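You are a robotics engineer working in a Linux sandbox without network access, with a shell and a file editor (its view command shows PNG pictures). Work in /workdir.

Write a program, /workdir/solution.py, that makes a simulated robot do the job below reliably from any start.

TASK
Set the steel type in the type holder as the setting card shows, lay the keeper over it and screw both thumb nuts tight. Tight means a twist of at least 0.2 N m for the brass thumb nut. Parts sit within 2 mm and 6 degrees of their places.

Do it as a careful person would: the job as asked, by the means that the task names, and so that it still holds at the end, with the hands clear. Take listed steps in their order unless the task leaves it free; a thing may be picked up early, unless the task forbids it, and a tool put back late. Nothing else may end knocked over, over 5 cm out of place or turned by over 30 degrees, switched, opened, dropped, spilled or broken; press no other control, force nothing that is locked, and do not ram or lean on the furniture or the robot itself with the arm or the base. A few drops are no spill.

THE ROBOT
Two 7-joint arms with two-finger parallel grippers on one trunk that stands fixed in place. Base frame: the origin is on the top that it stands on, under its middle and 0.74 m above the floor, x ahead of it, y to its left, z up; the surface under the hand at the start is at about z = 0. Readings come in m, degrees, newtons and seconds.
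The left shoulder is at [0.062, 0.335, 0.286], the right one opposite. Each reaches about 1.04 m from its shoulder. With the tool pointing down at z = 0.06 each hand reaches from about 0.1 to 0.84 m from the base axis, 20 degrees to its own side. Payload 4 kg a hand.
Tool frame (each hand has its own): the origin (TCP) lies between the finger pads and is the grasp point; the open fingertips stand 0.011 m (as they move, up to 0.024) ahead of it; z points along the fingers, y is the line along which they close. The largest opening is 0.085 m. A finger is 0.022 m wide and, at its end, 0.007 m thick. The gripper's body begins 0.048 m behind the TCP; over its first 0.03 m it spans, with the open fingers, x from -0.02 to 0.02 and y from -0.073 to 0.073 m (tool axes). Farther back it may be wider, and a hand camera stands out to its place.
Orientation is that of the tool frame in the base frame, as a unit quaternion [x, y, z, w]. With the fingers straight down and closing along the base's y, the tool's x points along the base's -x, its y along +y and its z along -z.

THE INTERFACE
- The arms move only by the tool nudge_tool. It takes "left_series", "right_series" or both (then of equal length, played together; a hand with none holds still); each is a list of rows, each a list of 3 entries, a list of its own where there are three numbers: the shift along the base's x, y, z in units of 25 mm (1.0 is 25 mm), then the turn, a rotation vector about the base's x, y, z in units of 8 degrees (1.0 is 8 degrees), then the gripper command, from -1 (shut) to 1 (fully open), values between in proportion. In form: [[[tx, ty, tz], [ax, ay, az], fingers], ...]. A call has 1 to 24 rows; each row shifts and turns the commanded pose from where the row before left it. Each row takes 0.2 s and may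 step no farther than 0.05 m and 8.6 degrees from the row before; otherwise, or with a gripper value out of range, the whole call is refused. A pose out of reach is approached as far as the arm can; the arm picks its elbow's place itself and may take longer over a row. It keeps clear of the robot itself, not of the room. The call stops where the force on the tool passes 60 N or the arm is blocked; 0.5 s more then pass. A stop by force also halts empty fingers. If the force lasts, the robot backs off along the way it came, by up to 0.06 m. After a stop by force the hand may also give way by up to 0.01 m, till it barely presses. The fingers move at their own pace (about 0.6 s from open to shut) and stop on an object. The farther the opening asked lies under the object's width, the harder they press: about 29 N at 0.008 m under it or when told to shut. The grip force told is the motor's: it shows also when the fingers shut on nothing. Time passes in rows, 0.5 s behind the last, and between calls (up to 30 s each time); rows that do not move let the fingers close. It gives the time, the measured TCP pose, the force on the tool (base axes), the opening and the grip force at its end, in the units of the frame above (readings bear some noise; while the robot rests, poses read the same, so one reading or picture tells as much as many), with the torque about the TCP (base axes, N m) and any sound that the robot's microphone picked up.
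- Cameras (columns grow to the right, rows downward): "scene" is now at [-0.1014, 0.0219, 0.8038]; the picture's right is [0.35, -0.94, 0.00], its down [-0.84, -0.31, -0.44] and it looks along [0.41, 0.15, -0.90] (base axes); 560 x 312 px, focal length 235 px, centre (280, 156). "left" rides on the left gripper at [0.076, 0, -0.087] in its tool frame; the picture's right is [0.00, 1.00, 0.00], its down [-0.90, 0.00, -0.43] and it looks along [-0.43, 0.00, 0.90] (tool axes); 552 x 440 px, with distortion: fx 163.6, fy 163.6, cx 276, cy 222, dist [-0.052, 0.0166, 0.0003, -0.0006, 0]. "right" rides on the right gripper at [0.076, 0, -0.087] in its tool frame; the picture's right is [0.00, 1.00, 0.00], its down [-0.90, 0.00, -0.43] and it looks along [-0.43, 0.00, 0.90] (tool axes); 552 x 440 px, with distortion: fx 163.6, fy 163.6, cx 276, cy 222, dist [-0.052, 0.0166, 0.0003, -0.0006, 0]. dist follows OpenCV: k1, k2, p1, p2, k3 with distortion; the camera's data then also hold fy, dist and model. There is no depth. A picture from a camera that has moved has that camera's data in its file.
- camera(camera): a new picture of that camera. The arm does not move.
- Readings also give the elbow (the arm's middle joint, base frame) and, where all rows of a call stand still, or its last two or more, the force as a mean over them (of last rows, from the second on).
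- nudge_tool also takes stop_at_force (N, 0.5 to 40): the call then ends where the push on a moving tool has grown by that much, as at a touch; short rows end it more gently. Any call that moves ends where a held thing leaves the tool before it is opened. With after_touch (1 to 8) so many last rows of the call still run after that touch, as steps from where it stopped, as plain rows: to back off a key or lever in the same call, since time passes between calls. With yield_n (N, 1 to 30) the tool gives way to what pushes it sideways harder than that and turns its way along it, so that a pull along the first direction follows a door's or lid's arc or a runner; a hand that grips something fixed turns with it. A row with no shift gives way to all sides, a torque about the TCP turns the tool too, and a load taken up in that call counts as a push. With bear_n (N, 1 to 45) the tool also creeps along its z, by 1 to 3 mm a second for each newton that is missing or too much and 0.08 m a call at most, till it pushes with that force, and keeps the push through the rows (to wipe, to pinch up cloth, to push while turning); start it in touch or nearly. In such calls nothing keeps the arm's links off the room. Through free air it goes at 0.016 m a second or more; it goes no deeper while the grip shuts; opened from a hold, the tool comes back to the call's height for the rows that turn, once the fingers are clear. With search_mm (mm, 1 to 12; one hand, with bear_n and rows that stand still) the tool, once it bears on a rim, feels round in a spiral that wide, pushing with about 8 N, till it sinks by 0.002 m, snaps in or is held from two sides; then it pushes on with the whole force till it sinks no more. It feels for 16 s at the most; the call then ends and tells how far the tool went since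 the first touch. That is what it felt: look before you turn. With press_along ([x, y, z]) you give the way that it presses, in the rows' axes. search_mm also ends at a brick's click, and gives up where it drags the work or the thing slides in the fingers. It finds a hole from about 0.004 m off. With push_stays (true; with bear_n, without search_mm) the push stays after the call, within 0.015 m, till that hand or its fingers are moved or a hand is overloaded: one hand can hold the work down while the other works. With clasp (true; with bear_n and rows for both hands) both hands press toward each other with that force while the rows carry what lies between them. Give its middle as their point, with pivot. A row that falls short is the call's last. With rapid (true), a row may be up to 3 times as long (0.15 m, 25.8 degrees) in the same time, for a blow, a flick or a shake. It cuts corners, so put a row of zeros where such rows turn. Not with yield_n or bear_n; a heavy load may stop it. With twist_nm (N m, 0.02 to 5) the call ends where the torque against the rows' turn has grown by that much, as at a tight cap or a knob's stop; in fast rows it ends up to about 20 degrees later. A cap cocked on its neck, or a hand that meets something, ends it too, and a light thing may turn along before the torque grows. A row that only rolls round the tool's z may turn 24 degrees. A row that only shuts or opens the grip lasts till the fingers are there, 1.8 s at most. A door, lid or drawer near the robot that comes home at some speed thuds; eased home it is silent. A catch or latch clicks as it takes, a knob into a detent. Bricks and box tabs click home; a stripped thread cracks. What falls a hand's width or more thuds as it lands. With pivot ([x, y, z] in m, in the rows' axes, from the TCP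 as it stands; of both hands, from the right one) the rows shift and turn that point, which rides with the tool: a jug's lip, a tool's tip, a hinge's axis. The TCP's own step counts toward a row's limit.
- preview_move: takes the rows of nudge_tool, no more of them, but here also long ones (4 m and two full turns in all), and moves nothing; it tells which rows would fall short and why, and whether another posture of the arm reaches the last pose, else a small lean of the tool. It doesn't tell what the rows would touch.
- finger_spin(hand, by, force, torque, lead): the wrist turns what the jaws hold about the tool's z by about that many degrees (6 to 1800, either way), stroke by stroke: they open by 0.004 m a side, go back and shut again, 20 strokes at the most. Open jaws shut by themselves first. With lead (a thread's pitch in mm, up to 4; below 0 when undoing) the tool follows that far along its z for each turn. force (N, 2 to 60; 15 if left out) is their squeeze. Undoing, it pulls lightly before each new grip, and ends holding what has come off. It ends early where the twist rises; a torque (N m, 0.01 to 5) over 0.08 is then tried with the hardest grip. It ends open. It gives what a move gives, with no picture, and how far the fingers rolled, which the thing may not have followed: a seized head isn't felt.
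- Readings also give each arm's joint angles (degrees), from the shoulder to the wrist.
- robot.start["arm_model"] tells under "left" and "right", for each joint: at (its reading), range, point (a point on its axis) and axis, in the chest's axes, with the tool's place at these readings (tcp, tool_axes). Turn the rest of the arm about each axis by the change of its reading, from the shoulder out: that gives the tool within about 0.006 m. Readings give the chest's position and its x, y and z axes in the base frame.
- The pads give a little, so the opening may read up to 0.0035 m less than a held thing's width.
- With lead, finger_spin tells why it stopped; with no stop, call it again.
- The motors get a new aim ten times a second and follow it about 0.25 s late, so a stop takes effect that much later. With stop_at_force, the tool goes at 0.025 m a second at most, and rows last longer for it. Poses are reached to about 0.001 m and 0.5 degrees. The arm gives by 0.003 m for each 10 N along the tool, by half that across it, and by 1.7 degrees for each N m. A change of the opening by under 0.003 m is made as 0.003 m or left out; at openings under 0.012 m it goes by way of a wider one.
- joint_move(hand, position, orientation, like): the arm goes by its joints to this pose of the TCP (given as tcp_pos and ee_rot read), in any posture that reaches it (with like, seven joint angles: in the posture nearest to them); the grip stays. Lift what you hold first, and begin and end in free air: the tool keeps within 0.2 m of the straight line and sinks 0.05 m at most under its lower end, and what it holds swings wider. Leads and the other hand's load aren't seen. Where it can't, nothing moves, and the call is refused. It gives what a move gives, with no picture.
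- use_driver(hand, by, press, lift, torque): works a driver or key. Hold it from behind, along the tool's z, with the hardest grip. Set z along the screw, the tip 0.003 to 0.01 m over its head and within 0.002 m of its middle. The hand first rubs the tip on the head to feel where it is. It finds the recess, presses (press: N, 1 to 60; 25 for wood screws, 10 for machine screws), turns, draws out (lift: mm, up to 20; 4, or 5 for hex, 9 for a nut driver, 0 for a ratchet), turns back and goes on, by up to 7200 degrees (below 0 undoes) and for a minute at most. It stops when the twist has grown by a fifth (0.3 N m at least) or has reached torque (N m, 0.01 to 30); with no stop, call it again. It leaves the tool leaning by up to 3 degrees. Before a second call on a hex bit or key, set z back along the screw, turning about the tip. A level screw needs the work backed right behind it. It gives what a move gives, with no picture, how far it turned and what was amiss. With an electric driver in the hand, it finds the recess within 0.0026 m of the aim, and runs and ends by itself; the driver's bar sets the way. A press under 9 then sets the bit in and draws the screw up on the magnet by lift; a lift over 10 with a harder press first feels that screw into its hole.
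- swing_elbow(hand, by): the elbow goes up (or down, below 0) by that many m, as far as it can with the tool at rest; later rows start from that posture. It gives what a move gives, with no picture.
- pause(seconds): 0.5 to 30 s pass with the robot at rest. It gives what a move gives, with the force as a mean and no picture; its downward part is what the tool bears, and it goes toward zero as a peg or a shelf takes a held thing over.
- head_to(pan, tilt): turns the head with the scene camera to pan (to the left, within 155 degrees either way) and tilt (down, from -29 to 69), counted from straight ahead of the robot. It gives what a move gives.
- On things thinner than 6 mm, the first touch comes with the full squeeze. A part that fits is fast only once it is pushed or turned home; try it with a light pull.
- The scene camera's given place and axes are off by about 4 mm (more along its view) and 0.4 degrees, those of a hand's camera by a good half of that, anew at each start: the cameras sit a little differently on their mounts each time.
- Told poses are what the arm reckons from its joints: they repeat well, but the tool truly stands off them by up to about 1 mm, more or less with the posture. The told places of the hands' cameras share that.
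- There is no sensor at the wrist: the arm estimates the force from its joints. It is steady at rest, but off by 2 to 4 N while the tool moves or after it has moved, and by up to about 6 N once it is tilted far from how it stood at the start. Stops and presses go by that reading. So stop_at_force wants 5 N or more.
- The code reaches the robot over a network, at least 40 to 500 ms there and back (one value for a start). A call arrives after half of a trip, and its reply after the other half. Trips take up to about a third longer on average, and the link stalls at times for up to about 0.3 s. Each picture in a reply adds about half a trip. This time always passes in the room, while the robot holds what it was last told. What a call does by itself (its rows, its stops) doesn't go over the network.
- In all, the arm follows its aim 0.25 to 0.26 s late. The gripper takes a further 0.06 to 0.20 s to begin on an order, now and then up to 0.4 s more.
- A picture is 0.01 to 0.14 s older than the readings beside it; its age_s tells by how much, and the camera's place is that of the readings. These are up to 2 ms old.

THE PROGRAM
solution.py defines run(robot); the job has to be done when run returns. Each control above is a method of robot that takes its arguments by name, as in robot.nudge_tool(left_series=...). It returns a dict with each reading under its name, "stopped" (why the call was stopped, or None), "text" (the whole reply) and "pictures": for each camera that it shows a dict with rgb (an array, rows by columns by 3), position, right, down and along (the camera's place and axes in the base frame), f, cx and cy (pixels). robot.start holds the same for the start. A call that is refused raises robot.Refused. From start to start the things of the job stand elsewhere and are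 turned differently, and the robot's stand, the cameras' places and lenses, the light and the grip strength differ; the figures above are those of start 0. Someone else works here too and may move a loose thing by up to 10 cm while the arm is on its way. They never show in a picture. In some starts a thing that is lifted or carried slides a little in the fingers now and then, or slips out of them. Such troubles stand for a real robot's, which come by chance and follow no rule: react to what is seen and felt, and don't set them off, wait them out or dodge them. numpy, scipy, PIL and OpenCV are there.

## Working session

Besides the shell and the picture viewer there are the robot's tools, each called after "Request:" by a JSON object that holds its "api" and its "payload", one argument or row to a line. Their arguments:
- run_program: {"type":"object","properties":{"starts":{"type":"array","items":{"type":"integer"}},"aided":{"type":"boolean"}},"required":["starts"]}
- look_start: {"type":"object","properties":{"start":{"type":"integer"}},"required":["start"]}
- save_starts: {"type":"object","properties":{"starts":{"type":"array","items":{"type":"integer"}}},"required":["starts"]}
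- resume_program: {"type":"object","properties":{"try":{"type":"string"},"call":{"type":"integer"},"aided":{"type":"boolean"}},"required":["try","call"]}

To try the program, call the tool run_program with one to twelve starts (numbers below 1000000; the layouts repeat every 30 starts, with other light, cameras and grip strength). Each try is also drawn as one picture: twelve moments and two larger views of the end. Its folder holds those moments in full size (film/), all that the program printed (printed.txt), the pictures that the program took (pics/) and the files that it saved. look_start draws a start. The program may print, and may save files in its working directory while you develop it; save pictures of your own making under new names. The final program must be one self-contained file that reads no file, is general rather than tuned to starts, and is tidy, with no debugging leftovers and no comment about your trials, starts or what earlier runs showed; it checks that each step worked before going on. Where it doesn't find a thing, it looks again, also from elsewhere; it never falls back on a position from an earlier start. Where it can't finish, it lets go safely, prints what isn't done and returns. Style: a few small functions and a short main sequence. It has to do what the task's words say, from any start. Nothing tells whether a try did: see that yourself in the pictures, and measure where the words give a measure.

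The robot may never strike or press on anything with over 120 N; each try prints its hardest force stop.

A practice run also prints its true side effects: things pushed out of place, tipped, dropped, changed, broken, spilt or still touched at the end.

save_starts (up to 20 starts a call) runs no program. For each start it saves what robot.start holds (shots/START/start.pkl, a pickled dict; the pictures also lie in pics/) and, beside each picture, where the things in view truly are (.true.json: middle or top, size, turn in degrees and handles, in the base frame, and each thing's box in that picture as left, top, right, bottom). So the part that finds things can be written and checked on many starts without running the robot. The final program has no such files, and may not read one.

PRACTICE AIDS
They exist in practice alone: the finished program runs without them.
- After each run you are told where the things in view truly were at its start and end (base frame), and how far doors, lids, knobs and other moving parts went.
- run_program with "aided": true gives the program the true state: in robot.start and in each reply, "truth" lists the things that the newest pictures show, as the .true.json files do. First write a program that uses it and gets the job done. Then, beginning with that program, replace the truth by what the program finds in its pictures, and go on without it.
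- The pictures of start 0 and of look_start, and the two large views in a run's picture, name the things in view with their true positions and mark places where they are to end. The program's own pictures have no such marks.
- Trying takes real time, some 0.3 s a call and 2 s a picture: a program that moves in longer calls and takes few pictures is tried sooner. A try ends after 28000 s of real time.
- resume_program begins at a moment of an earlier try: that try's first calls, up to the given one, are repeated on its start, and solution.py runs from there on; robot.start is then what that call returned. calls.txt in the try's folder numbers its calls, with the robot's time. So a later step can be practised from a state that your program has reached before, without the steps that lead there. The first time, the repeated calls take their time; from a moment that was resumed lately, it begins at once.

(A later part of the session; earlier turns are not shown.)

```bash
cd /workdir; cat src/handling.py
```

```text
# ---------------------------------------------------------------- taking and placing

Way = namedtuple("Way", "cost pick start width opening arm place goal", defaults=[None] * 3)
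LIFT = 0.06
FAINT_FIT = 0.35                  # how much must be seen of the outline of a nut that mirrors the dark gripper
AIM_FIT = 0.72                    # and of the outline of what a part is to be set on
STEEPEST = 0.72                   # the sine of the steepest line along which a part can be pinched

# Pinches: turn of the hand on the part, depth of the fingertips under its top, its width there, play, cost.
PINCHES = {
    TYPE: [(turn, 0.008, 0.012, 0.009, 18) if turn % 180 else (turn, 0.018, 0.017, 0.015, 0)
           for turn in range(0, 360, 90)],
    KEEPER: [(turn, depth, 0.034, play, cost) for turn in (0, 180)
             for depth, play, cost in ((0.008, 0.016, 0), (0.008, 0.008, 20), (0.004, 0.012, 60))],
    NUT: [(turn, 0.0095, 0.027, play, cost) for turn in range(0, 360, 18) for play, cost in ((0.016, 0), (0.008, 20))]}
WAIST = {TYPE: 0.018, KEEPER: 0.0025, NUT: 0.011}      # where along its axis a fallen part is taken
SEAT_LEANS, TURNING_LEANS = {TYPE: range(-36, 37, 4), KEEPER: [0], NUT: [0]}, range(-64, 65, 8)
# Heights of a part's underside: where it meets its seat, under which it has likely and surely entered, the lowest.
ENTRY = {TYPE: (0.0228, 0.0195, 0.018, 0.014), KEEPER: (0.053, 0.04, 0.04, 0.034), NUT: (0.053, 0.0512, 0.0495, 0.044)}
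SPIN_STROKE = [-45, -90, -135, -175]


def finger_points(pose, opening):
    """Points on the outside of the fingers."""
    return place_points(tool_frame(pose), [
        [x, side * (opening / 2 + out), tip_ahead(opening) - back] for x in (-0.011, 0, 0.011) for side in (-1, 1)
        for back, out in ((0, 0), (0, 0.008), (0.012, 0.014), (0.025, 0.02), (0.04, 0.03))])


def squared_up(part, across):
    """A part's frame once pads that close along a direction have levelled that, and the hand's yaw for it."""
    return turned(part, across, across * FLAT), np.degrees(np.arctan2(-across[0], across[1]))


def grips(part, leans):
    """The proper pinches of a part with these leans of the hand."""
    floor, ways = 0.001 + (0.0 if part.shape is KEEPER else max(0.0, part.lowest)), []
    for turn, depth, width, play, cost in PINCHES[part.shape]:
        across = part.where[:3, :3] @ spin(turn)[:, 1]
        if abs(across[2]) > STEEPEST:
            continue
        start, yaw = squared_up(part, across)
        height, under, inward = ((part.shape.size[2] - depth, 0, 1e-4) if part.upright
                                 else (WAIST[part.shape], 0.006, 1.5e-4))
        for lean in leans:
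            pose, side = np.r_[place_points(start, height * UP) - under * UP, yaw, lean], np.sign(lean)
            corner = side * spin(yaw)[:, 0] * (0.011 - inward * abs(lean))      # the pads' lowest corner
            pose = shifted(pose, corner + tool_axes(pose) @ [0.011 * side, 0, -tip_ahead(width)])
            pose[2] += max(0.0, floor - finger_points(pose, width)[:, 2].min())
            ways.append(Way(cost + 100 * abs(across[2]), pose, start, width, width + play))
    return ways


def odd_grips(part, chance):
    """Pinches for a part in a tight place: along any of its axes, off its middle, shallow or with little play."""
    points = place_points(part.where, [point * [1, 1, height] for point in part.shape.outline[:, :3]
                                       for height in np.linspace(0, 1, 14)])
    lines = [(spin(pinch[0])[:, 1], pinch[2]) for pinch in PINCHES[part.shape]]
    lines += [(side * UP, part.shape.size[2]) for side in (-1, 1)]
    lines = [(across, width) for line, width in lines if abs((across := part.where[:3, :3] @ line)[2]) < STEEPEST]
    ways = []
    for _ in range(3000):
        (across, width), tip = lines[chance.integers(len(lines))], points[chance.integers(len(points))]
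        start, yaw = squared_up(part, across)
        pose = np.r_[tip + spin(yaw)[:, 0] * chance.uniform(-0.008, 0.008), yaw, chance.normal(0, 18)]
        x, y, z = place_points(inv(tool_frame(pose)), points).T
        pose = shifted(pose, tool_axes(pose) @ [0, (y.min() + y.max()) / 2, -tip_ahead(width)])
        under_pads, play = (abs(x) < 0.009) & (z < -0.003), chance.uniform(0.005, 0.014)
        pinched = under_pads.any() and np.ptp(y[under_pads]) > np.ptp(y) - 0.0005
        if pinched and finger_points(pose, width)[:, 2].min() > 0:
            off_middle = abs(np.mean(x)) / part.shape.size.max() ** 0.5
            cost = 400 * off_middle + 5000 * max(0, 0.009 + z[under_pads].min()) + 3000 * (0.014 - play)
            ways.append(Way(cost, pose, start, width, np.ptp(y) + play))
    return ways


def rail_grips(keeper):
    """Pinches of one of the keeper's two rails, with a finger in the slot between them."""
    return [way._replace(pick=shifted(way.pick, tool_axes(way.pick) @ [0, aside, -0.0023]), width=0.01, opening=0.016)
            for way in grips(keeper, [-16, 0, 16]) for aside in (-0.012, 0.012)]


def placings(held, goals):
    """Those of some frames to which a hand can bring what it holds, each with the hand's pose there."""
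    tools = np.reshape(goals, (-1, 4, 4)) @ inv(held)
    usable = (abs(tools[:, 2, 1]) < 0.1) & (tools[:, 2, 2] < -0.35)
    return [(goals[i], hand_pose(tools[i])) for i in np.flatnonzero(usable)]


def options(bench, part, goals, pinches):
    """The ways to take a part to one of some frames with the best of these pinches, the best first."""
    reach = part.shape.size.max() / 2 + 0.08
    others = [other for other in bench.others(bench.in_work)
              if other is not part and other.distance(part.middle) < reach]
    clear, ways = [], []
    for way in pinches:
        fingers = np.vstack([finger_points(way.pick, opening) for opening in (way.opening, way.width)])
        gap = min((other.distance(fingers).min() for other in others), default=1.0)
        if gap > 0:
            clear.append(way._replace(cost=way.cost + 5000 * max(0, 0.006 - gap)))
    for way in sorted(clear, key=lambda way: way.cost + bench.chance.random())[:120]:
        ways += [way._replace(cost=way.cost + max(abs(way.pick[4]), abs(place[4])), place=place, goal=goal)
                 for goal, place in placings(inv(tool_frame(way.pick)) @ way.start, goals)]
    if not ways:
        return []
    stations = np.array([[way.pick, way.place] for way in ways])
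    strokes = SPIN_STROKE if part.shape is NUT and goals[0][2, 3] > KEEPER_SEATED else []
    poses = np.hstack([stations, raised(stations, LIFT)] + [stations[:, 1:] + [0, 0, 0, turn, 0] for turn in strokes])
    found = []
    for arm in bench.arms:
        rolls = abs(arm.posture(poses.reshape(-1, 5))[2]).reshape(len(ways), -1).max(1)
        found += [way._replace(arm=arm, cost=way.cost + 1500 * max(0, 0.012 - margin) + 0.15 * max(0, roll - 90))
                  for way, margin, roll in zip(ways, arm.margin(poses, 0.0), rolls) if margin > 0]
    return sorted(found, key=lambda way: way.cost)


def approach(bench, ways):
    """Bring a hand over a part by the first way that the arm can follow to its end; None if there is none."""
    for way in ways[:25]:
        arm = way.arm
        bench.use(arm)
        arm.rise_to(TRAVEL_HEIGHT)
        there, on = arm.route(arm.pose, over(way.pick)), arm.route(over(way.pick), over(way.place))
        if there is not None and on is not None and arm.in_reach(
                np.vstack([there[::3], there[-1], way.pick, there[-1], on[::3], on[-1], way.place])):
            arm.opening = way.opening
            arm.go(there)
            return way
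    return None


def over(pose):
    return raised(pose, max(LIFT, TRAVEL_HEIGHT - pose[2]))


def trace(views, shape, where, spread, held=False, hidden_by=()):
    """Like align, for close pictures: the shape's edges are sought farther off if they fit clearly better there."""
    outline = shape.outline
    for other in hidden_by:
        outline = outline[other.distance(place_points(where, outline[:, :3])) > 0.008]
    fits = {reach: align(views, shape.edge, outline, where, spread, reach, held) for reach in (3.0, 7.0, 14.0)}
    return fits[max(fits, key=lambda reach: fits[reach][1] - 0.005 * reach)]


def confirm(view, part):
    """A part's frame as a close picture shows it; None if it is not there."""
    if part.shape is TYPE:
        likeness, where = find_glyph(view, part.glyph, part.where, 0.005)
        return where if likeness > SAME_GLYPH else None
    where, fit = trace([view], part.shape, part.where, FLAT_SPREAD)
    return where if fit > (FAINT_FIT if part.shape is NUT else KEEPER.fit) else None


def grasp(part, way):
    """Close the fingers on the part under the hand."""
    arm = way.arm
    arm.go(raised(way.pick, 0.035), 0.0125)
    where = confirm(arm.look(), Thing(part.shape, way.start, part.glyph)) if part.upright else way.start
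    if where is None:
        raise Trouble(f"the {part.shape.name} is no longer where it was")
    pick, part.where = hand_pose(where @ inv(way.start) @ tool_frame(way.pick)), where
    arm.go(raised(pick, 0.03), 0.008)
    arm.steer(np.zeros(3), pick[:3], [0.02, 0.008, 0.0])
    held = inv(arm.tool) @ part.where
    if abs(arm.set_opening(0.0) - way.width) > 0.004:
        raise Trouble(f"the fingers did not close on the {part.shape.name}")
    arm.part, arm.held = part, held


def see_held(views, part, held):
    """How a part sits in the fingers, as a frame in the tool frame; None if that cannot be seen."""
    if part.shape is TYPE:
        return see_held_type(views, part.glyph, held)
    spread = [0.002, 0.001, 0.002, 1, 3, 1] if part.shape is KEEPER else [0.001, 0.001, 0.001, 0, 0, 0]
    seen, fit = trace(views, part.shape, held, spread, held=True)
    if part.shape is NUT:         # the pads centre it, even where it is too dark to be seen
        return seen if fit > FAINT_FIT else held
    return seen if fit > KEEPER.fit else None


def take_aim(bench, arm, base, seat):
    """Measure the held part and what it is to go on in the same two pictures."""
    middles = arm.viewpoints(base.corners(0.006), UP, 0.13, hand_pose(base.where @ seat @ inv(arm.held)),
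                             np.linspace(-0.108, 0.108, 7)[:, None] * base.where[:3, 0], share=0.5)
    pairs = [[shifted(middle, side * tool_axes(middle)[:, 1]) for side in (-0.04, 0.04)] for middle in middles[:200]]
    for pair in [pair for pair in pairs if arm.margin(pair) > 0][:12:3]:
        views = [arm.look() for side in pair if arm.try_travel(side)]
        if arm.width < 0.006:
            raise Trouble("a part slipped out of the fingers")
        if len(views) < 2:
            continue
        where, fit = trace(views, base.shape, base.where, [0.003, 0.003, 0.001, 0, 0, 1],
                           hidden_by=[nut for nut in bench.nuts if base.bears(nut)])
        held = see_held(views, arm.part, arm.held)
        if fit <= max(base.shape.fit, AIM_FIT):
            find_again(bench, bench.holder, views)
        elif held is not None:
            bench.shift(base, where)
            arm.held = held
            return
    raise Trouble(f"the {arm.part.shape.name} in the hand and the {base.shape.name} cannot be made out")


def hover(arm, goal):
    """Bring the held part to just above a frame."""
    arm.travel(raised(hand_pose(goal @ inv(arm.held)), 0.045))
    arm.steer(arm.held[:3, 3], goal[:3, 3], [0.027, 0.012, 0.003])


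def insert(bench, arm, base, goal):
    """Lower the held part onto its seat on the base till it has entered."""
    seat = inv(base.where) @ goal
    arm.go(over(arm.pose), 0.02)
    arm.travel(over(hand_pose(goal @ inv(arm.held))))
    mouth, likely, surely, lowest = ENTRY[arm.part.shape]
    for _ in range(3):
        take_aim(bench, arm, base, seat)
        goal = base.where @ seat
        hover(arm, moved(goal, (mouth - goal[2, 3]) * UP))
        arm.feel_down(lowest)
        if arm.load_height > surely:
            arm.feel_round()
        if arm.load_height < likely:
            arm.part.where = goal
            return
        arm.go(raised(arm.pose, 0.045), 0.01)
    raise Trouble(f"the {arm.part.shape.name} does not go onto its seat")


def let_go(arm):
    arm.set_opening(arm.width + 0.011)
    arm.part = None
    arm.go(raised(arm.pose, 0.045), 0.015)


def free_spots(bench, part):
    """Frames in which a part can stand on the bare mat, the nearest to the holder first."""
    places = lattice(0.48, 1.2, 0.04).reshape(-1, 3) + MIDDLE
    places = places[np.argsort(norm(places - bench.holder.place, axis=1))]
    spots = [flat_frame(*place, yaw) for place in places for yaw in range(0, 360, 45)]
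    rims = np.array([place_points(spot, part.shape.outline[::3, :3])[:, :2] for spot in spots])
    return [spot for spot, room in zip(spots, bench.arms[0].clutter.query(rims)[0].min(1)) if room > 0.04][:600:5]


def on_its_side(shape, spot):
    """The frames in which a shape lies on a spot, tipped over to the front."""
    tipped = moved(moved(spot, shape.size[2] / 2 * np.array([0, 1, 0])), [0, 0, 0, 90, 0, 0])
    sides = [moved(tipped, [0, 0, 0, 0, 0, turn]) for turn in sorted({pinch[0] for pinch in PINCHES[shape]})]
    return [frame(-Thing(shape, side).lowest * UP) @ side for side in sides]


def as_held(arm, spot):
    """The frame in which the held part meets a spot when the hand points straight down."""
    where = spot @ frame(np.zeros(3), tool_axes(np.zeros(5)) @ arm.held[:3, :3])
    return frame(-Thing(arm.part.shape, where).lowest * UP) @ where


def put_down(arm, spots):
    """Set the held part down in the first of these frames that the arm can reach."""
    arm.go(over(arm.pose) if arm.pose[2] < TRAVEL_HEIGHT else arm.pose, 0.02)
    for spot, place in placings(arm.held, spots):
        if arm.margin([place, over(place)], 0.0) > 0 and arm.try_travel(over(place)):
            lowest = min(0.0, finger_points(place, arm.width)[:, 2].min())
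            hover(arm, frame((0.005 - lowest) * UP) @ spot)
            arm.feel_down(-0.006, 5.0)
            arm.part.where = spot
            return let_go(arm)
    raise Trouble(f"there is no free spot for the {arm.part.shape.name}")


def stopovers(bench, part, goals):
    """Frames on the mat that bring a part nearer to its goals, with the pinches to take it there; the best first."""
    def leads_on(where, onward, leans):
        there = Thing(part.shape, where)
        return bool(options(bench, there, onward, grips(there, leans)))

    shape, spots, proper = part.shape, free_spots(bench, part), grips(part, TURNING_LEANS)
    handy = [spot for spot in spots if leads_on(spot, goals[::3], [0])]
    yield handy, proper
    if part.where[2, 2] > STEEPEST or shape is KEEPER:
        yield handy, odd_grips(part, bench.chance)
        yield spots, proper + odd_grips(part, bench.chance) + (rail_grips(part) if shape is KEEPER else [])
        return
    yield spots, proper
    lying = []
    for sides in (on_its_side(shape, spot) for spot in spots):
        if all(leads_on(side, spots[::4], [-40, -32, 48]) for side in sides[:2]):
            lying += sides
    yield lying, proper
    upside_down = [moved(spot, [0, 0, shape.size[2], 180, 0, 0]) for spot in spots]
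    yield lying if part.where[2, 2] > -STEEPEST else upside_down, odd_grips(part, bench.chance)


def fetch(bench, part, goals, base):
    """Take a part and lower it onto one of some frames on the base; returns the arm that still holds it.

    A part that cannot go there from where it lies is first moved to a free spot and stood up.
    """
    for _ in range(5):
        bench.take_up(part)
        upright = part.upright
        way = upright and approach(bench, options(bench, part, goals, grips(part, SEAT_LEANS[part.shape])))
        if way:
            grasp(part, way)
            insert(bench, way.arm, base, way.goal)
            return way.arm
        for spots, pinches in stopovers(bench, part, goals):
            way = approach(bench, options(bench, part, spots, pinches))
            if way:
                break
        else:
            break
        grasp(part, way)
        put_down(way.arm, [way.goal] + spots)
        if not (upright and part.upright):
            look_for(bench, part)
    raise Trouble(f"no hand can take the {part.shape.name} to its place")


def clear_hand(bench):
    """After a mishap, put down what is still held and lift the hand clear."""
    arm = bench.busy
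    if arm is None:
        return
    arm.reply = bench.robot.pause(seconds=1.0)
    if arm.part and arm.width > 0.006:
        spots = free_spots(bench, arm.part)
        sides = [side for spot in spots for side in on_its_side(arm.part.shape, spot)]
        put_down(arm, spots + sides + [as_held(arm, spot) for spot in spots])
    elif arm.part:
        arm.part.where, arm.part = arm.tool @ arm.held, None
    if not arm.opening:
        arm.set_opening(arm.width + 0.011)
    arm.rise_to(TRAVEL_HEIGHT)
```

```bash
cd /workdir; cat src/job.py; cat src/rescue.py
```

```text
# ---------------------------------------------------------------- the job

TWIST = 0.25                         # N m
THREAD_PITCH = 1.25                  # mm
NUT_SEATED = KEEPER_SEATED + KEEPER.size[2]


def pocket(bench, index):
    return moved(bench.holder.where, POCKETS[index])


def is_set(bench, index):
    miss = inv(pocket(bench, index)) @ bench.line[index].where
    return norm(miss[:3, 3]) < 0.005 and min(miss[0, 0], miss[2, 2]) > 0.95


def check_type(bench, view, index):
    piece = bench.line[index]
    if find_glyph(view, piece.glyph, pocket(bench, index), 0.003)[0] < SAME_GLYPH:
        bench.take_up(piece)
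        raise Trouble("a piece of type does not stand in its pocket")


def set_line(bench):
    """Set the type that the card shows, first all that the working arm can take, and check the line."""
    def needs_other_arm(index):
        piece = bench.line[index]
        ways = options(bench, piece, [pocket(bench, index)], grips(piece, SEAT_LEANS[TYPE]))
        return not ways or ways[0].arm is not bench.busy

    missing = [index for index in range(len(POCKETS)) if not is_set(bench, index)]
    for index in sorted(missing, key=lambda index: (bench.line[index] is not bench.in_work, needs_other_arm(index))):
        arm = fetch(bench, bench.line[index], [pocket(bench, index)], bench.holder)
        let_go(arm)
        check_type(bench, arm.look(), index)
    view = locate(bench, bench.holder)
    for index in range(len(POCKETS)):
        check_type(bench, view, index)


def seats_on_holder(bench, place, step):
    return [moved(bench.holder.where, [*place, 0, 0, turn]) for turn in range(0, 360, step)]


def keeper_is_seated(bench):
    """Whether the keeper lies level on the studs' bosses, by what is known of it."""
    miss = inv(bench.holder.where) @ moved(bench.keeper.where, -KEEPER_SEATED * UP)
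    return np.all(abs(miss[:3, 3]) < 0.003) and min(abs(miss[0, 0]), miss[2, 2]) > np.cos(np.radians(1.5))


def lay_keeper(bench):
    keeper, holder = bench.keeper, bench.holder
    if bench.in_work is not keeper:
        bench.take_up(keeper)
        locate(bench, keeper)
    if not keeper_is_seated(bench):
        let_go(fetch(bench, keeper, seats_on_holder(bench, KEEPER_SEATED * UP, 180), holder))
    laid = keeper.where
    for view in bench.views(np.r_[holder.corners(0.01), keeper.corners()]):
        holder.where = align([view], HOLDER.edge, HOLDER.outline, holder.where, FLAT_SPREAD)[0]
        keeper.where, fit = align([view], KEEPER.edge, KEEPER.outline, laid, [0.003, 0.003, 0.004, 0, 2, 1])
        if fit > KEEPER.fit and keeper_is_seated(bench):
            return
    raise Trouble("the keeper does not lie flat over the type")


def spin_nut(arm, by):
    """Turn the nut stroke by stroke along its thread; returns how far, and whether the twist ended that."""
    arm.reply = arm.robot.finger_spin(hand=arm.side, by=by, force=15 if by > 0 else 40,
                                      torque=TWIST if by > 0 else 0.5, lead=np.sign(by) * THREAD_PITCH)
    arm.aim, arm.opening = arm.tool, arm.width if arm.width > NUT.size[0] + 0.005 else 0.0
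    return float(arm.reply["fingers rolled"]), bool(arm.reply["stopped"])


def wring(arm, grip, roll):
    """Give the nut two strokes with the hardest grip, which slips only well above the twist asked for.

    The strokes begin and end at the pose grip, in which the wrist's last joint stands at roll.
    """
    rolled = arm.roll - roll
    rolled += wrap(arm.pose[3] - grip[3] - rolled)
    arm.go([grip + [0, 0, 0, turn, 0] for turn in np.linspace(rolled, 0, 4)])
    for _ in range(2):
        arm.set_opening(0.0)
        arm.play(arm.rows(grip + [0, 0, 0, -60, 0], 1.0, 4.0), twist_nm=1.0)
        arm.aim = arm.tool
        arm.set_opening(NUT.size[0] + 0.015)
        arm.go(grip)


def tighten(arm):
    """Spin the nut in the fingers down its stud; returns whether it came tight on the keeper."""
    to_go, roll, wrung = arm.load_height - NUT_SEATED, arm.roll, False
    seated, arm.part = raised(arm.pose, arm.tool[2, 3] - arm.pose[2] - to_go), None
    for _ in range(10):
        turned_by, stopped = spin_nut(arm, 1080 if to_go > 0.001 else 360)
        to_go -= turned_by / 360 * THREAD_PITCH / 1000
        if (stopped and to_go > 0.004) or to_go < -0.005:
            break
        if stopped and wrung and turned_by < 45:
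            return True
        wrung = stopped
        if stopped:
            wring(arm, seated, roll)
    return False


def take_off(arm, nut):
    """Undo the nut till it is free in the fingers."""
    for _ in range(9):
        spin_nut(arm, -1800)
        if not arm.opening:
            arm.part = nut
            return
    raise DeadEnd("a thumb nut can be neither tightened nor undone")


def start_nut(bench, nut, stud):
    """Set a nut on its stud, or take hold of it where it already sits there; returns the arm."""
    miss = place_points(inv(bench.holder.where), nut.place) - stud
    if not (nut.upright and norm(miss[:2]) < 0.004 and -0.015 < miss[2] < -0.0015):
        return fetch(bench, nut, seats_on_holder(bench, stud, 20), bench.keeper)
    way = approach(bench, options(bench, nut, [nut.where], grips(nut, [0])))
    if not way:
        raise Trouble("the thumb nut on its stud cannot be reached")
    grasp(nut, way)
    return way.arm


def screw_nuts(bench):
    def cost(pairs):
        ways = [options(bench, nut, seats_on_holder(bench, stud, 20), grips(nut, [0])) for nut, stud in pairs]
        return sum(found[0].cost if found else 1000 for found in ways)

    if bench.to_screw is None:
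        bench.to_screw = min(list(zip(bench.nuts, STUDS)), list(zip(bench.nuts[::-1], STUDS)), key=cost)
    while bench.to_screw:
        nut, stud = bench.to_screw[0]
        if bench.in_work is not nut:
            bench.take_up(nut)
            locate(bench, nut)
        arm = start_nut(bench, nut, stud)
        nut.where = moved(bench.holder.where, [*stud[:2], NUT_SEATED])
        if not tighten(arm):
            take_off(arm, nut)
            raise Trouble("a thumb nut does not come tight")
        bench.in_work, bench.to_screw = None, bench.to_screw[1:]
        arm.rise_to(TRAVEL_HEIGHT)


def persist(bench, step):
    """Do a step; after a mishap clear the hand, look for the part in work and take the step up again."""
    bench.in_work = None
    for attempt in range(20):
        try:
            if attempt:
                clear_hand(bench)
            if bench.in_work:
                look_for(bench, bench.in_work)
            return step(bench)
        except Trouble as trouble:
            reason = str(trouble)
    raise DeadEnd(reason)


def withdraw(bench):
    try:
        clear_hand(bench)
        if bench.busy:
            bench.busy.park()
    except (Trouble, bench.robot.Refused) as trouble:
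        print(f"The hand could not be withdrawn: {trouble}.")


def run(robot):
    bench = Bench(robot)
    steps = [(survey, "finding the parts"), (choose_type, "reading the card"), (set_line, "setting the type"),
             (lay_keeper, "laying the keeper"), (screw_nuts, "screwing the thumb nuts tight")]
    try:
        while steps:
            persist(bench, steps[0][0])
            steps.pop(0)
    except (DeadEnd, robot.Refused) as trouble:
        print(f"Stopped: {trouble}. Not done: {', '.join(name for _, name in steps)}.")
    withdraw(bench)


# ---------------------------------------------------------------- parts that have fallen
# A border is an array of rows, each of four vectors: a point on an edge, the direction in which the
# picture gets brighter there, and the normals of the faces that must be seen and not seen for that.

Solid = namedtuple("Solid", "metal contrast alike filling border")


def prism_border(corners, low, high, ends=(-1, 1), gap=0.004):
    """The border of an upright prism with these corners (anticlockwise), as it shows against a brighter ground."""
    corners = np.c_[corners, np.zeros(len(corners))]
    sides = np.roll(corners, -1, axis=0) - corners
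    normals, rows = unit(np.cross(sides, UP)), []
    for corner, side, normal, earlier in zip(corners, sides, normals, np.roll(normals, 1, axis=0)):
        edges = [(corner + low * UP, (high - low) * UP, earlier)]
        edges += [(corner + (high if end > 0 else low) * UP, side, end * UP) for end in ends]
        for start, edge, other in edges:
            count = max(1, round(norm(edge) / gap))
            for point in start + (np.arange(count)[:, None] + 0.5) / count * edge:
                rows += [[point, unit(normal + other), *faces] for faces in ((normal, other), (other, normal))]
    return np.array(rows)


def box_border(width, depth, *heights, **options):
    return prism_border(np.array([[1, 1], [-1, 1], [-1, -1], [1, -1]]) * [width / 2, depth / 2], *heights, **options)


def label_border():
    """The border of the pale label on the front of a type."""
    front = frame([0, -TYPE.size[1] / 2, 0.0215], Rotation.from_euler("x", 90, degrees=True).as_matrix())
    return np.array([[place_points(front, row[:3]), -front[:3, :3] @ row[3:], front[:3, 2], -front[:3, 2]]
                     for row in rectangle(0.0086, 0.0086, 0, corner=0.001)[::2]])


def filling(shape, cell, is_solid):
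    points = voxels(shape.size, cell).reshape(-1, 3) + shape.size * UP / 2
    return points[is_solid(*abs(points.T))]


SOLIDS = {
    TYPE: Solid("steel", "unlike_steel", {TYPE: 0.0, HOLE: 0.5},
                filling(TYPE, 0.003, lambda x, y, z: (z < 0.028) | (y < 0.0063)),
                np.r_[box_border(0.012, 0.017, 0, 0.028), box_border(0.012, 0.0126, 0.028, 0.038, [1]),
                      label_border()]),
    NUT: Solid("brass", "blue", {NUT: 0.0, KEEPER: 0.5},
               filling(NUT, 0.0035, lambda x, y, z: np.hypot(x, y) < np.where(z < 0.006, 0.009, 0.013)),
               prism_border(circle(0.0137, 0, 16)[:, :2], 0.006, 0.016, gap=0.006)),
    KEEPER: Solid("brass", "blue", {NUT: 0.0},
                  filling(KEEPER, 0.005, lambda x, y, z: (x > 0.082) | (y > 0.007)),
                  box_border(0.24, 0.034, 0, 0.005, gap=0.012))}


def look_round(bench, place, radius, nearest, slant):
    """Pictures of the surroundings of a place, from above and from four sides."""
    ring = place + circle(radius, 0, 6)[:, :3]
    ways = [UP] + [unit(UP + slant * out) for out in circle(1, 0, 4)[:, 3:] @ spin(bench.chance.uniform(0, 90))]
    return [view for toward in ways for view in bench.views(ring, toward, nearest, 1)]


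def pixel_weights(view, things, alike):
    """How much each pixel counts: less if it shows one of these things, whose shapes look alike."""
    weights = np.ones_like(view.light)
    for thing in sorted(things, key=lambda thing: -alike[thing.shape]):
        top = thing.corners(0.001)
        pixels = view.project(np.r_[top, top - thing.where[:3, 2] * thing.shape.size[2]])
        cv2.fillConvexPoly(weights, cv2.convexHull(pixels.round().astype(np.int32)), alike[thing.shape])
    return weights


def in_sight(view, points, things):
    """Which points lie in a picture and not behind these things."""
    clear = view.shows(view.project(points))
    for thing in things:
        below = (thing.corners()[:, 2].max() - points[..., 2:]) / (view.origin[2] - points[..., 2:])
        clear &= (below[..., 0] < 0) | (thing.distance(points + (view.origin - points) * below) > 0.001)
    return clear


def pixel_values(channel, pixels):
    return map_coordinates(channel, np.moveaxis(pixels[..., ::-1], -1, 0), order=1)


class Space:
    """The space over a place on the bench as some pictures show it, into which a part can be fitted."""

    def __init__(self, bench, views, part, place, reach, cell):
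        self.views, self.size, self.solid, self.cell = views, part.shape.size, SOLIDS[part.shape], cell
        self.points = voxels([2 * reach, 2 * reach, 0.084], cell) + [*place[:2], 0.036]
        holes = [Thing(HOLE, frame((mouth - seat[2, 3]) * UP) @ seat) for seat, mouth in bench.seats]
        near = [other for other in bench.others(part) + holes if other.distance(place) < 1.5 * reach + 0.04]
        alike = [other for other in near if other.shape in self.solid.alike]
        unlike = [other for other in near if other not in alike + holes]
        self.masks = [pixel_weights(view, alike, self.solid.alike) for view in views]
        self.values = np.mean([
            in_sight(view, self.points, unlike) * pixel_values(mask * (2.5 * getattr(view, self.solid.metal) - 1.5),
                                                               view.project(self.points))
            for view, mask in zip(views, self.masks)], axis=0)
        to_robot = norm(self.points[..., None, :2] - COLUMNS[:, :2], axis=-1) - COLUMNS[:, 2]
        taken = (self.points[..., 2] < 0) | (to_robot.min(-1) < 0.035)
        for other in near:
            if other.shape in (HOLDER, BLOCK, HOLE):
                taken[other.distance(self.points) < (0 if other.shape is HOLE else -0.002)] = other.shape is not HOLE
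        self.values[taken] = -1

    def filled(self, frames, blur):
        """For each frame, how well the shape's inside is of its metal."""
        own = self.solid.filling - self.size * UP / 2
        inside = frames[:, None, :3, 3] + own @ frames[:, :3, :3].transpose(0, 2, 1)
        cells = np.moveaxis(inside - self.points[0, 0, 0], -1, 0) / self.cell
        return map_coordinates(gaussian_filter(self.values, blur / self.cell), cells, order=1, cval=-1).mean(1)

    def bordered(self, frames, blur):
        """For each frame, how clearly the shape's border shows."""
        point, way, seen, unseen = np.moveaxis(np.einsum("nij,bkj->nbki", frames[:, :3, :3], self.solid.border), 2, 0)
        point, total = point + (frames[:, :3, 3] - frames[:, :3, 2] * self.size[2] / 2)[:, None], 0
        for view, mask in zip(self.views, self.masks):
            toward = unit(view.origin - point)
            which, row = np.nonzero((np.sum(toward * seen, -1) > 0.1) & (np.sum(toward * unseen, -1) < 0.1))
            across = (0.001 + blur) * way[which, row]
            dim, bright = view.project(point[which, row] - across), view.project(point[which, row] + across)
            rise = np.subtract(*(pixel_values(getattr(view, self.solid.contrast), at) for at in (bright, dim)))
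            weight = view.shows(dim) * pixel_values(mask, dim)
            total += np.bincount(which, weight * (np.tanh(rise / 0.3) - 0.25), len(frames))
        return 8 * total / len(self.views) / len(self.solid.border)

    def fit(self, frames, steps, level=False):
        """Improve guesses of the middle frame by ever smaller random changes; returns the best score and frame."""
        chance, size = np.random.default_rng(0), self.size
        for step in steps:
            scores = self.filled(frames, 0.3 * step) + self.bordered(frames, 0.4 * step)
            frames = frames[np.argsort(-scores)[:25].repeat(10)]
            by = chance.normal(size=(len(frames), 6)) * step * (np.arange(len(frames)) % 10 > 0)[:, None]
            turn = by[:, 3:] / np.sqrt(size @ size - size ** 2) * (abs(frames[:, 2, :3]) if level else 1)
            frames[:, :3, 3] += np.einsum("nij,nj->ni", frames[:, :3, :3], by[:, :3] * np.sqrt(size / size.min()) / 2)
            frames[:, :3, :3] = frames[:, :3, :3] @ Rotation.from_rotvec(turn).as_matrix()
        return scores.max(), frames[0]

    def finds(self, count):
        """Fits at the places that are most of the metal, the best first."""
        blurred, found = gaussian_filter(self.values, 0.003 / self.cell), []
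        for _ in range(count):
            peak = self.points[np.unravel_index(blurred.argmax(), blurred.shape)]
            blurred[norm((self.points - peak)[..., :2], axis=-1) < 0.022] = -1
            starts = np.array([frame(peak, turn) for turn in Rotation.random(1000, 0).as_matrix()])
            found.append(self.fit(starts, np.geomspace(0.012, 0.001, 14)))
        return sorted(found, key=lambda fit: -fit[0])

    def refine(self, middle):
        """The best fit among the ways up in which the shape looks much the same; a low and level one is likelier."""
        upmost = middle[:3, abs(middle[2, :3]).argmax()]
        levelling = Rotation.align_vectors([UP * upmost[2]], [upmost])[0].as_matrix()
        ways = Rotation.from_euler("ZX", [[turn, flip] for turn in range(0, 360, 90) for flip in (0, 180)], True)
        fits = []
        for axes, level in ((middle[:3, :3], False), (levelling @ middle[:3, :3], True)):
            for way in ways.as_matrix():
                score, found = self.fit(frame(middle[:3, 3], axes @ way)[None], np.geomspace(.006, .0003, 10), level)
                fits.append((score + 0.12 * level - 10 * found[2, 3], found))
        return max(fits, key=lambda fit: fit[0])[1]


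def find_standing(bench, views, piece, place):
    """The frame, its last one or a free seat near a place, in which pictures from several sides show a type's glyph."""
    others = [other for other in bench.others(piece) if other.shape is TYPE]
    for where in [piece.where] + [seat for seat, _ in bench.seats]:
        if norm((where[:3, 3] - place) * FLAT) < 0.04 and not any(other.bears(Thing(TYPE, where)) for other in others):
            if sum(find_glyph(view, piece.glyph, where, 0.0025)[0] > SAME_GLYPH for view in views) >= 0.6 * len(views):
                return where
    return None


def settle(bench, views, part, middle):
    """A part's frame from the fit of its middle, with what is known of how such a part can lie."""
    shape, others = part.shape, bench.others(part)
    on_stud = shape is NUT and any(other.shape is POST and other.bears(Thing(shape, middle)) for other in others)
    if middle[2, 2] < 0 and (shape is KEEPER or on_stud):
        middle = moved(middle, [0, 0, 2 * WAIST[shape] - shape.size[2], 180, 0, 0])
    found = Thing(shape, moved(middle, -shape.size * UP / 2))
    if found.upright and shape is not TYPE:
        found.where = align(views, shape.edge, shape.outline, found.where, [0.002, 0.002, 0.003, 0, 0, 1])[0]
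    sunk = [other.corners()[0, 2] - found.lowest for other in others if other.bears(found)] + [-found.lowest]
    return frame(max([0.0] + [depth for depth in sunk if depth < 0.004]) * UP) @ found.where


def look_closely(bench, part, place):
    """Look for a part at a place from close by, twice if in doubt, and note its frame; returns whether it is there."""
    shape, views, reach = part.shape, [], part.shape.size.max() / 2 + 0.025
    for least in (0.85, 0.5):
        views += look_round(bench, place, reach - 0.01, 0.125, 0.9)
        if len(views) < 3:
            continue
        standing = find_standing(bench, views, part, place) if shape is TYPE else None
        if standing is not None:
            part.where = standing
            return True
        space = Space(bench, views, part, place, reach + 0.01, 0.0025 if shape is KEEPER else 0.0015)
        middle = space.refine(space.finds(3)[0][1])
        scores = np.r_[space.bordered(middle[None], 0), space.filled(middle[None], 0)]
        if scores.min() < 0.12 or np.max(abs(middle[:2, 3] - place[:2])) > reach - 0.005:
            break
        if scores.min() > 0.2 and scores.sum() > least:
            part.where = settle(bench, views, part, middle)
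            return True
    return False


def look_for(bench, part):
    """Find out where and which way up a part lies, in ever wider circles round where it last was."""
    for base in [bench.holder] + bench.blocks:
        if base.distance(part.middle) < 0.15 or base is bench.holder:
            with suppress(Trouble):       # the part may hide it
                locate(bench, base)
    last = part.middle * FLAT
    if look_closely(bench, part, last + min(part.middle[2], 0.03) * UP):
        return
    for place in last + np.r_[[[0, 0, 0]], circle(0.16, 0, 5)[:, :3]]:
        views = look_round(bench, place, 0.12, 0.2, 0.5)
        finds = Space(bench, views, part, place, part.shape.size.max() / 2 + 0.13, 0.003).finds(8) if views else []
        if any(score > 0.5 and look_closely(bench, part, middle[:3, 3]) for score, middle in finds[:2]):
            return
    raise Trouble(f"a {part.shape.name} has fallen and is not to be found")
```

```bash
cd /workdir; cat src/bench.py src/glyphs.py
```

```text
# ---------------------------------------------------------------- finding things

MIDDLE, AREA = np.array([0.33, 0.0, 0.0]), (0.66, 1.36)      # the part of the bench within the arms' reach
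FLAT_SPREAD = [0.005, 0.005, 0, 0, 0, 3]


def varied(poses, apart=40):
    """Those of the poses whose yaw differs well from that of all earlier ones."""
    chosen = []
    while len(poses):
        chosen.append(poses[0])
        poses = poses[abs(wrap(poses[:, 3] - poses[0, 3])) > apart]
    return chosen


class Bench:
    """The two arms, of which one works at a time, and what is known of the things before them."""

    def __init__(self, robot):
        self.robot = robot
        self.arms = [Arm(robot, side) for side in ("left", "right")]
        self.busy = self.card = self.holder = self.keeper = self.clutter = self.in_work = None
        self.blocks, self.rest, self.nuts, self.line, self.spare = [], [], [], [], []
        self.to_screw = None      # pairs of a nut and its stud
        self.chance = np.random.default_rng(0)

    @property
    def things(self):
        return [self.holder, self.keeper] + self.blocks + self.nuts + self.line + self.spare

    @property
    def seats(self):
        """The frames of all slots and pockets for type, each with the height of its mouth."""
        return [(moved(base.where, seat), base.shape.size[2]) for base in self.blocks + [self.holder]
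                for seat in (SLOTS if base.shape is BLOCK else POCKETS)]

    def others(self, part):
        """All that stands on the bench apart from one part."""
        posts = [Thing(POST, moved(self.holder.where, stud * FLAT)) for stud in STUDS]
        return [thing for thing in self.things if thing is not part] + self.rest + posts

    def take_up(self, part):
        """Begin work on a part: the arms have to keep clear of all else."""
        self.in_work = part
        tops = [place_points(other.where, voxels(other.shape.size, 0.005).reshape(-1, 3))
                for other in self.others(part)]
        for arm in self.arms:
            arm.clutter = cKDTree(np.vstack([self.clutter] + tops)[:, :2])

    def use(self, arm):
        if self.busy and (self.busy is not arm or arm.bent_back):
            self.busy.park()
        self.busy = arm
        if self.holder is not None and not arm.lens.calibrated:
            calibrate(self, arm)

    def views(self, points, toward=UP, nearest=0.15, count=3):
        """Pictures of these points, taken one by one from different places, the best first."""
        around = Rotation.align_vectors([toward], [UP])[0].apply(np.r_[circle(0.06, 0, 6), circle(0.12, 0, 6)][:, :3])
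        for offsets in (np.zeros((1, 3)), around):
            options = [(pose[2] + 0.03 * (arm is not self.busy) + 0.02 * rank, arm, pose) for arm in self.arms
                       for rank, pose in enumerate(varied(arm.viewpoints(points, toward, nearest, offsets=offsets)))]
            for _, arm, pose in sorted(options, key=lambda option: option[0])[:4]:
                self.use(arm)
                if arm.try_travel(pose):
                    yield arm.look()
                    count -= 1
                    if not count:
                        return

    def shift(self, thing, where):
        """Note a thing's new frame; what stands in or on it has gone along."""
        change = where @ inv(thing.where)
        for other in self.things:
            if thing.shape in (HOLDER, BLOCK) and other is not thing and thing.bears(other):
                other.where = change @ other.where
        thing.where = where


def survey(bench):
    """Look over the bench from above the boards till everything is found."""
    for arm in bench.arms:
        arm.rise_to(0.31, 0.04)
    for arm in bench.arms:
        arm.park()
    views = []
    for bearing, turn, lean in ((-30, -140, 12), (5, -140, 12), (-52, -128, 5), (-15, -100, 20)):
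        for arm in bench.arms:
            bench.use(arm)
            if arm.try_travel(arm.from_polar([bearing * arm.sign, 0.42, 0.31, turn * arm.sign, lean])):
                views.append(arm.look())
        if views and take_stock(bench, views):
            return
    raise Trouble("the card, the holder, the keeper, two type blocks and two nuts were not all found")


def take_stock(bench, views):
    def best(shape, count, z=0.0, area=AREA):
        return [Thing(shape, where) for where in search(views, shape, MIDDLE + z * UP, area, count)]

    boards = best(BOARD, 2, area=(0.75, 1.8))
    holder, keeper, blocks = best(HOLDER, 1), best(KEEPER, 1, KEEPER_ON_REST), best(BLOCK, 2)
    nuts = [nut for nut in best(NUT, 6) if not any(other.bears(nut) for other in blocks + keeper)]
    likeness = [max(find_row(view, board.where)[0] for view in views) for board in boards]
    if not (holder and keeper and len(blocks) == 2 and len(nuts) >= 2 and max(likeness, default=0) > 0.15):
        return False
    (bench.holder,), (bench.keeper,), bench.blocks, bench.nuts = holder, keeper, blocks, nuts[:2]
    bench.card = boards[int(np.argmax(likeness))].where
    mat = cv2.medianBlur(footprint(views, NUT, MIDDLE, AREA, 0.005)[1].astype(np.float32), 3)
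    bench.clutter = lattice(*AREA, 0.005)[mat < 0.2] + MIDDLE
    under = moved(bench.keeper.where, -KEEPER_ON_REST * UP)
    bench.rest = [Thing(REST_PLATE, under)] + [Thing(REST_BAR, moved(under, [x, 0, 0])) for x in (-0.07, 0.07)]
    face = lattice(*BOARD.size[:2], 0.01).reshape(-1, 3) + [0, BOARD.size[1] / 2, 0]
    for arm in bench.arms:
        arm.boards = cKDTree(np.vstack([place_points(board.where @ BOARD_FACE, face) for board in boards]))
    return True


def find_again(bench, thing, views, reach=0.13):
    """Search pictures for a thing near where it was; returns whether it was found."""
    shape = thing.shape
    rivals = [other for other in bench.things if other is not thing and other.shape.colour == shape.colour
              and other.shape is not TYPE and other.upright]
    side = 2 * reach + shape.size[0] + 0.03
    for where in search(views, shape, thing.place, (side, side), 3, 0.003):
        if not any(other.bears(Thing(shape, where)) for other in rivals):
            if abs(wrap(heading(where) - heading(thing.where))) > 90:
                where = moved(where, [0, 0, 0, 0, 0, 180])
            where, fit = align(views, shape.edge, shape.outline, where, FLAT_SPREAD)
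            if fit > shape.fit:
                bench.shift(thing, where)
                return True
    return False


def locate(bench, thing):
    """Look at a thing from above, and farther round if it is not there; returns the picture."""
    for border, reach in ((0.01, 0.05), (0.1, 0.13)):
        for view in bench.views(thing.corners(border), count=2):
            if find_again(bench, thing, [view], reach):
                return view
    raise Trouble(f"the {thing.shape.name} is not to be found")


def calibrate(bench, arm):
    """Learn how a hand's camera is mounted by seeing the holder from several sides."""
    for nearest in (0.15, 0.22):
        offsets = lattice(0.25, 0.15, 0.05).reshape(-1, 3) @ bench.holder.where[:3, :3].T
        poses = varied(arm.viewpoints(bench.holder.corners(0.012), nearest=nearest, offsets=offsets))[:6]
        views = [arm.look() for pose in sorted(poses, key=lambda pose: arm.to_polar(pose)[3]) if arm.try_travel(pose)]
        if not views:
            return
        where, fit = bench.holder.where, 0.0
        for reach in (8.0, 3.0):
            where, fit = align(views, "warm", HOLDER.outline, where, [.01, .01, 0, 0, 0, 3], reach, calibrate=True)
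        if fit > 0.7:
            bench.shift(bench.holder, where)
            arm.lens.calibrated = True
            return
        arm.lens.mount = np.zeros(7)
        find_again(bench, bench.holder, views[-1:])
    raise Trouble(f"the {arm.side} camera does not show the holder clearly")


def read_card(bench):
    """The glyphs for the pockets, from left to right."""
    row = moved(bench.card @ BOARD_FACE, [0, ROW_HEIGHT, 0])
    corners = place_points(row, [[u, v, 0] for u in np.linspace(-0.21, 0.21, 7) for v in (-0.04, 0.04)])
    for view in bench.views(corners, place_points(row, unit(np.array([0, 0.4, 1]))) - row[:3, 3], 0.2, count=5):
        glyphs = read_glyphs(view, bench.card)
        if glyphs:
            return glyphs
    raise Trouble("the setting card cannot be read")


def read_block(view, block, glyphs):
    """For each slot of a block, the likeness and frame of its type, taken for each of the glyphs."""
    both_ways = [[[find_glyph(view, glyph, moved(where, slot), 0.0025) for glyph in glyphs] for slot in SLOTS]
                 for where in (block.where, moved(block.where, [0, 0, 0, 0, 0, 180]))]
    return max(both_ways, key=lambda slots: sum(max(found[0] for found in slot) for slot in slots))


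def choose_type(bench):
    """Find the piece of type for each glyph on the card; the spare pieces are noted as things, too."""
    glyphs = read_card(bench)
    for attempt in range(3):
        slots = []
        for block in bench.blocks:
            for view in bench.views(block.corners(0.012) + 0.025 * UP, nearest=0.125 + 0.01 * attempt):
                if find_again(bench, block, [view]):
                    slots += read_block(view, block, glyphs)
                    break
            else:
                locate(bench, block)
        likeness = np.array([[found[0] for found in slot] for slot in slots]).reshape(-1, len(glyphs))
        wanted, chosen = linear_sum_assignment(-likeness.T)
        if len(slots) == 2 * len(SLOTS) and likeness[chosen, wanted].min() > SAME_GLYPH:
            bench.line = [Thing(TYPE, slots[slot][i][1], glyphs[i]) for i, slot in zip(wanted, chosen)]
            bench.spare = [Thing(TYPE, max(slot, key=lambda found: found[0])[1])
                           for i, slot in enumerate(slots) if i not in chosen]
            return
    raise Trouble("the type that the card asks for is not all to be found")


# ---------------------------------------------------------------- the card and the glyphs

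CELL_PITCH, CELL_SIZE, ROW_HEIGHT = 0.039, (0.035, 0.0565), 0.129      # the card's drawing of the row
CELLS = [np.array([(i - 4.5) * CELL_PITCH, 0, 0]) for i in range(len(POCKETS))]
CELL_EDGES = np.vstack([rectangle(*CELL_SIZE, 0)[::3] + np.r_[cell, 0, 0, 0] for cell in CELLS])
CARD_TO_TYPE = np.array([0.302, 0.259, 1])
GLYPH_SIZE, GLYPH_CELL = (0.0098, 0.0122), 0.0002
TYPE_TOP = TYPE.size * UP
PAD_PLAY = 0.0035                 # how far a held type can seem to lie off the middle between the pads
SAME_GLYPH = 0.78                 # the likeness from which a glyph counts as seen


def find_row(view, board):
    """The card's drawing of the row on a board: its likeness and its frame."""
    u, v, _ = abs(np.moveaxis(lattice(0.41, 0.07, 0.002), -1, 0))
    in_cell = (u < 5 * CELL_PITCH) & (abs(u % CELL_PITCH - CELL_PITCH / 2) < CELL_SIZE[0] / 2) & (v < CELL_SIZE[1] / 2)
    pattern = np.pad(np.where(in_cell, 0.25, 0.6), 8, constant_values=0.9)
    return match(view, pattern, moved(board @ BOARD_FACE, [0, ROW_HEIGHT, 0]), 0.002, 0.03)


def read_glyphs(view, board):
    """The card's glyphs, drawn as they look on the type; None if they cannot be made out."""
    rough = find_row(view, board)[1]
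    row, fit = max((align([view], "dark", CELL_EDGES, moved(rough, [along, 0, 0]), [.005, .005, .005, 2, 2, 1], 3.0)
                    for along in np.linspace(-0.025, 0.025, 11)), key=lambda found: found[1])
    spots = lattice(*GLYPH_SIZE, GLYPH_CELL) / CARD_TO_TYPE
    pixels = np.array([view.project(place_points(row, spots + cell)) for cell in CELLS])
    if fit > 0.8 and view.shows(pixels).all():
        return [cv2.GaussianBlur(view.sample("light", cell), (0, 0), 2.0) for cell in pixels]
    return None


def find_glyph(view, glyph, where, reach):
    """Look for a glyph on the head of a type near a frame; returns the likeness and the type's frame.

    The glyph is blurred as this view blurs it, and the head's rim, into which the ground bleeds, counts less.
    """
    top = moved(where, TYPE_TOP)
    pixels = view.project(place_points(top, lattice(41 * GLYPH_CELL, 41 * GLYPH_CELL, GLYPH_CELL)))
    sharp, soft = (np.exp(-0.5 * np.sum((pixels - pixels[20, 20]) ** 2, axis=-1) / blur ** 2) for blur in (0.7, 1.3))
    pattern = cv2.filter2D(glyph, -1, sharp / sharp.sum(), borderType=cv2.BORDER_REPLICATE)
    head = np.pad(np.ones_like(glyph), [(1, 1), (5, 5)])
    head = cv2.filter2D(head, -1, soft / soft.sum(), borderType=cv2.BORDER_CONSTANT)
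    likeness, top = match(view, pattern, top, GLYPH_CELL, reach, ramp(head[1:-1, 5:-5], 0.5, 1) ** 2)
    return likeness, moved(top, -TYPE_TOP)


def find_foot(view, where):
    """Look for the lower edge of the side that a type turns to the camera.

    Returns the likeness, the middle of that edge in the type's frame, and where it seems to be.
    """
    toward = place_points(inv(where), view.origin)[:2]
    axis = int(abs(toward[1]) > abs(toward[0]))
    out = np.eye(3)[axis] * np.sign(toward[axis])
    u, v, _ = np.moveaxis(lattice(TYPE.size[1 - axis] + 0.007, 0.014, GLYPH_CELL), -1, 0)
    pattern = cv2.GaussianBlur(1.0 - ((abs(u) < TYPE.size[1 - axis] / 2) & (v > 0)), (0, 0), 3.0)
    side = frame(out * TYPE.size / 2, np.c_[np.cross(UP, out), UP, out])
    likeness, found = match(view, pattern, where @ side, GLYPH_CELL, 0.009)
    return likeness, side[:3, 3], found[:3, 3]


def see_held_type(views, glyph, held):
    """How a type sits in the fingers, as a frame in the tool frame; None if that cannot be seen."""
    marks = []
    for view in views:
        likeness, where = find_glyph(view, glyph, view.tool @ held, 0.008)
        head = likeness, TYPE_TOP, place_points(where, TYPE_TOP)
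        for least, (likeness, point, seen) in ((0.65, head), (0.8, find_foot(view, view.tool @ held))):
            aside = (place_points(inv(view.tool), seen) - place_points(held, point))[1]
            if likeness > least and abs(aside) < PAD_PLAY:
                marks.append((view, point, view.project(seen)))
    if len(marks) < 2:
        return None
    pinch = frame([0, 0, 0.016])
    spread = np.array([0.0004, 0.001, 0.0004, 2.0, 2.0, 0.003])       # in the tool frame; last, the slide

    def changed(change):
        return moved(moved(pinch, np.r_[change[:5], 0]) @ inv(pinch) @ held, change[5] * UP)

    def misses(trial):
        trial_held = changed(trial * spread)
        return np.concatenate([trial] + [(view.project(place_points(view.tool @ trial_held, point)) - pixel) / 0.35
                                         for view, point, pixel in marks])

    return changed(least_squares(misses, np.zeros(6), loss="soft_l1", f_scale=2.0).x * spread)
```

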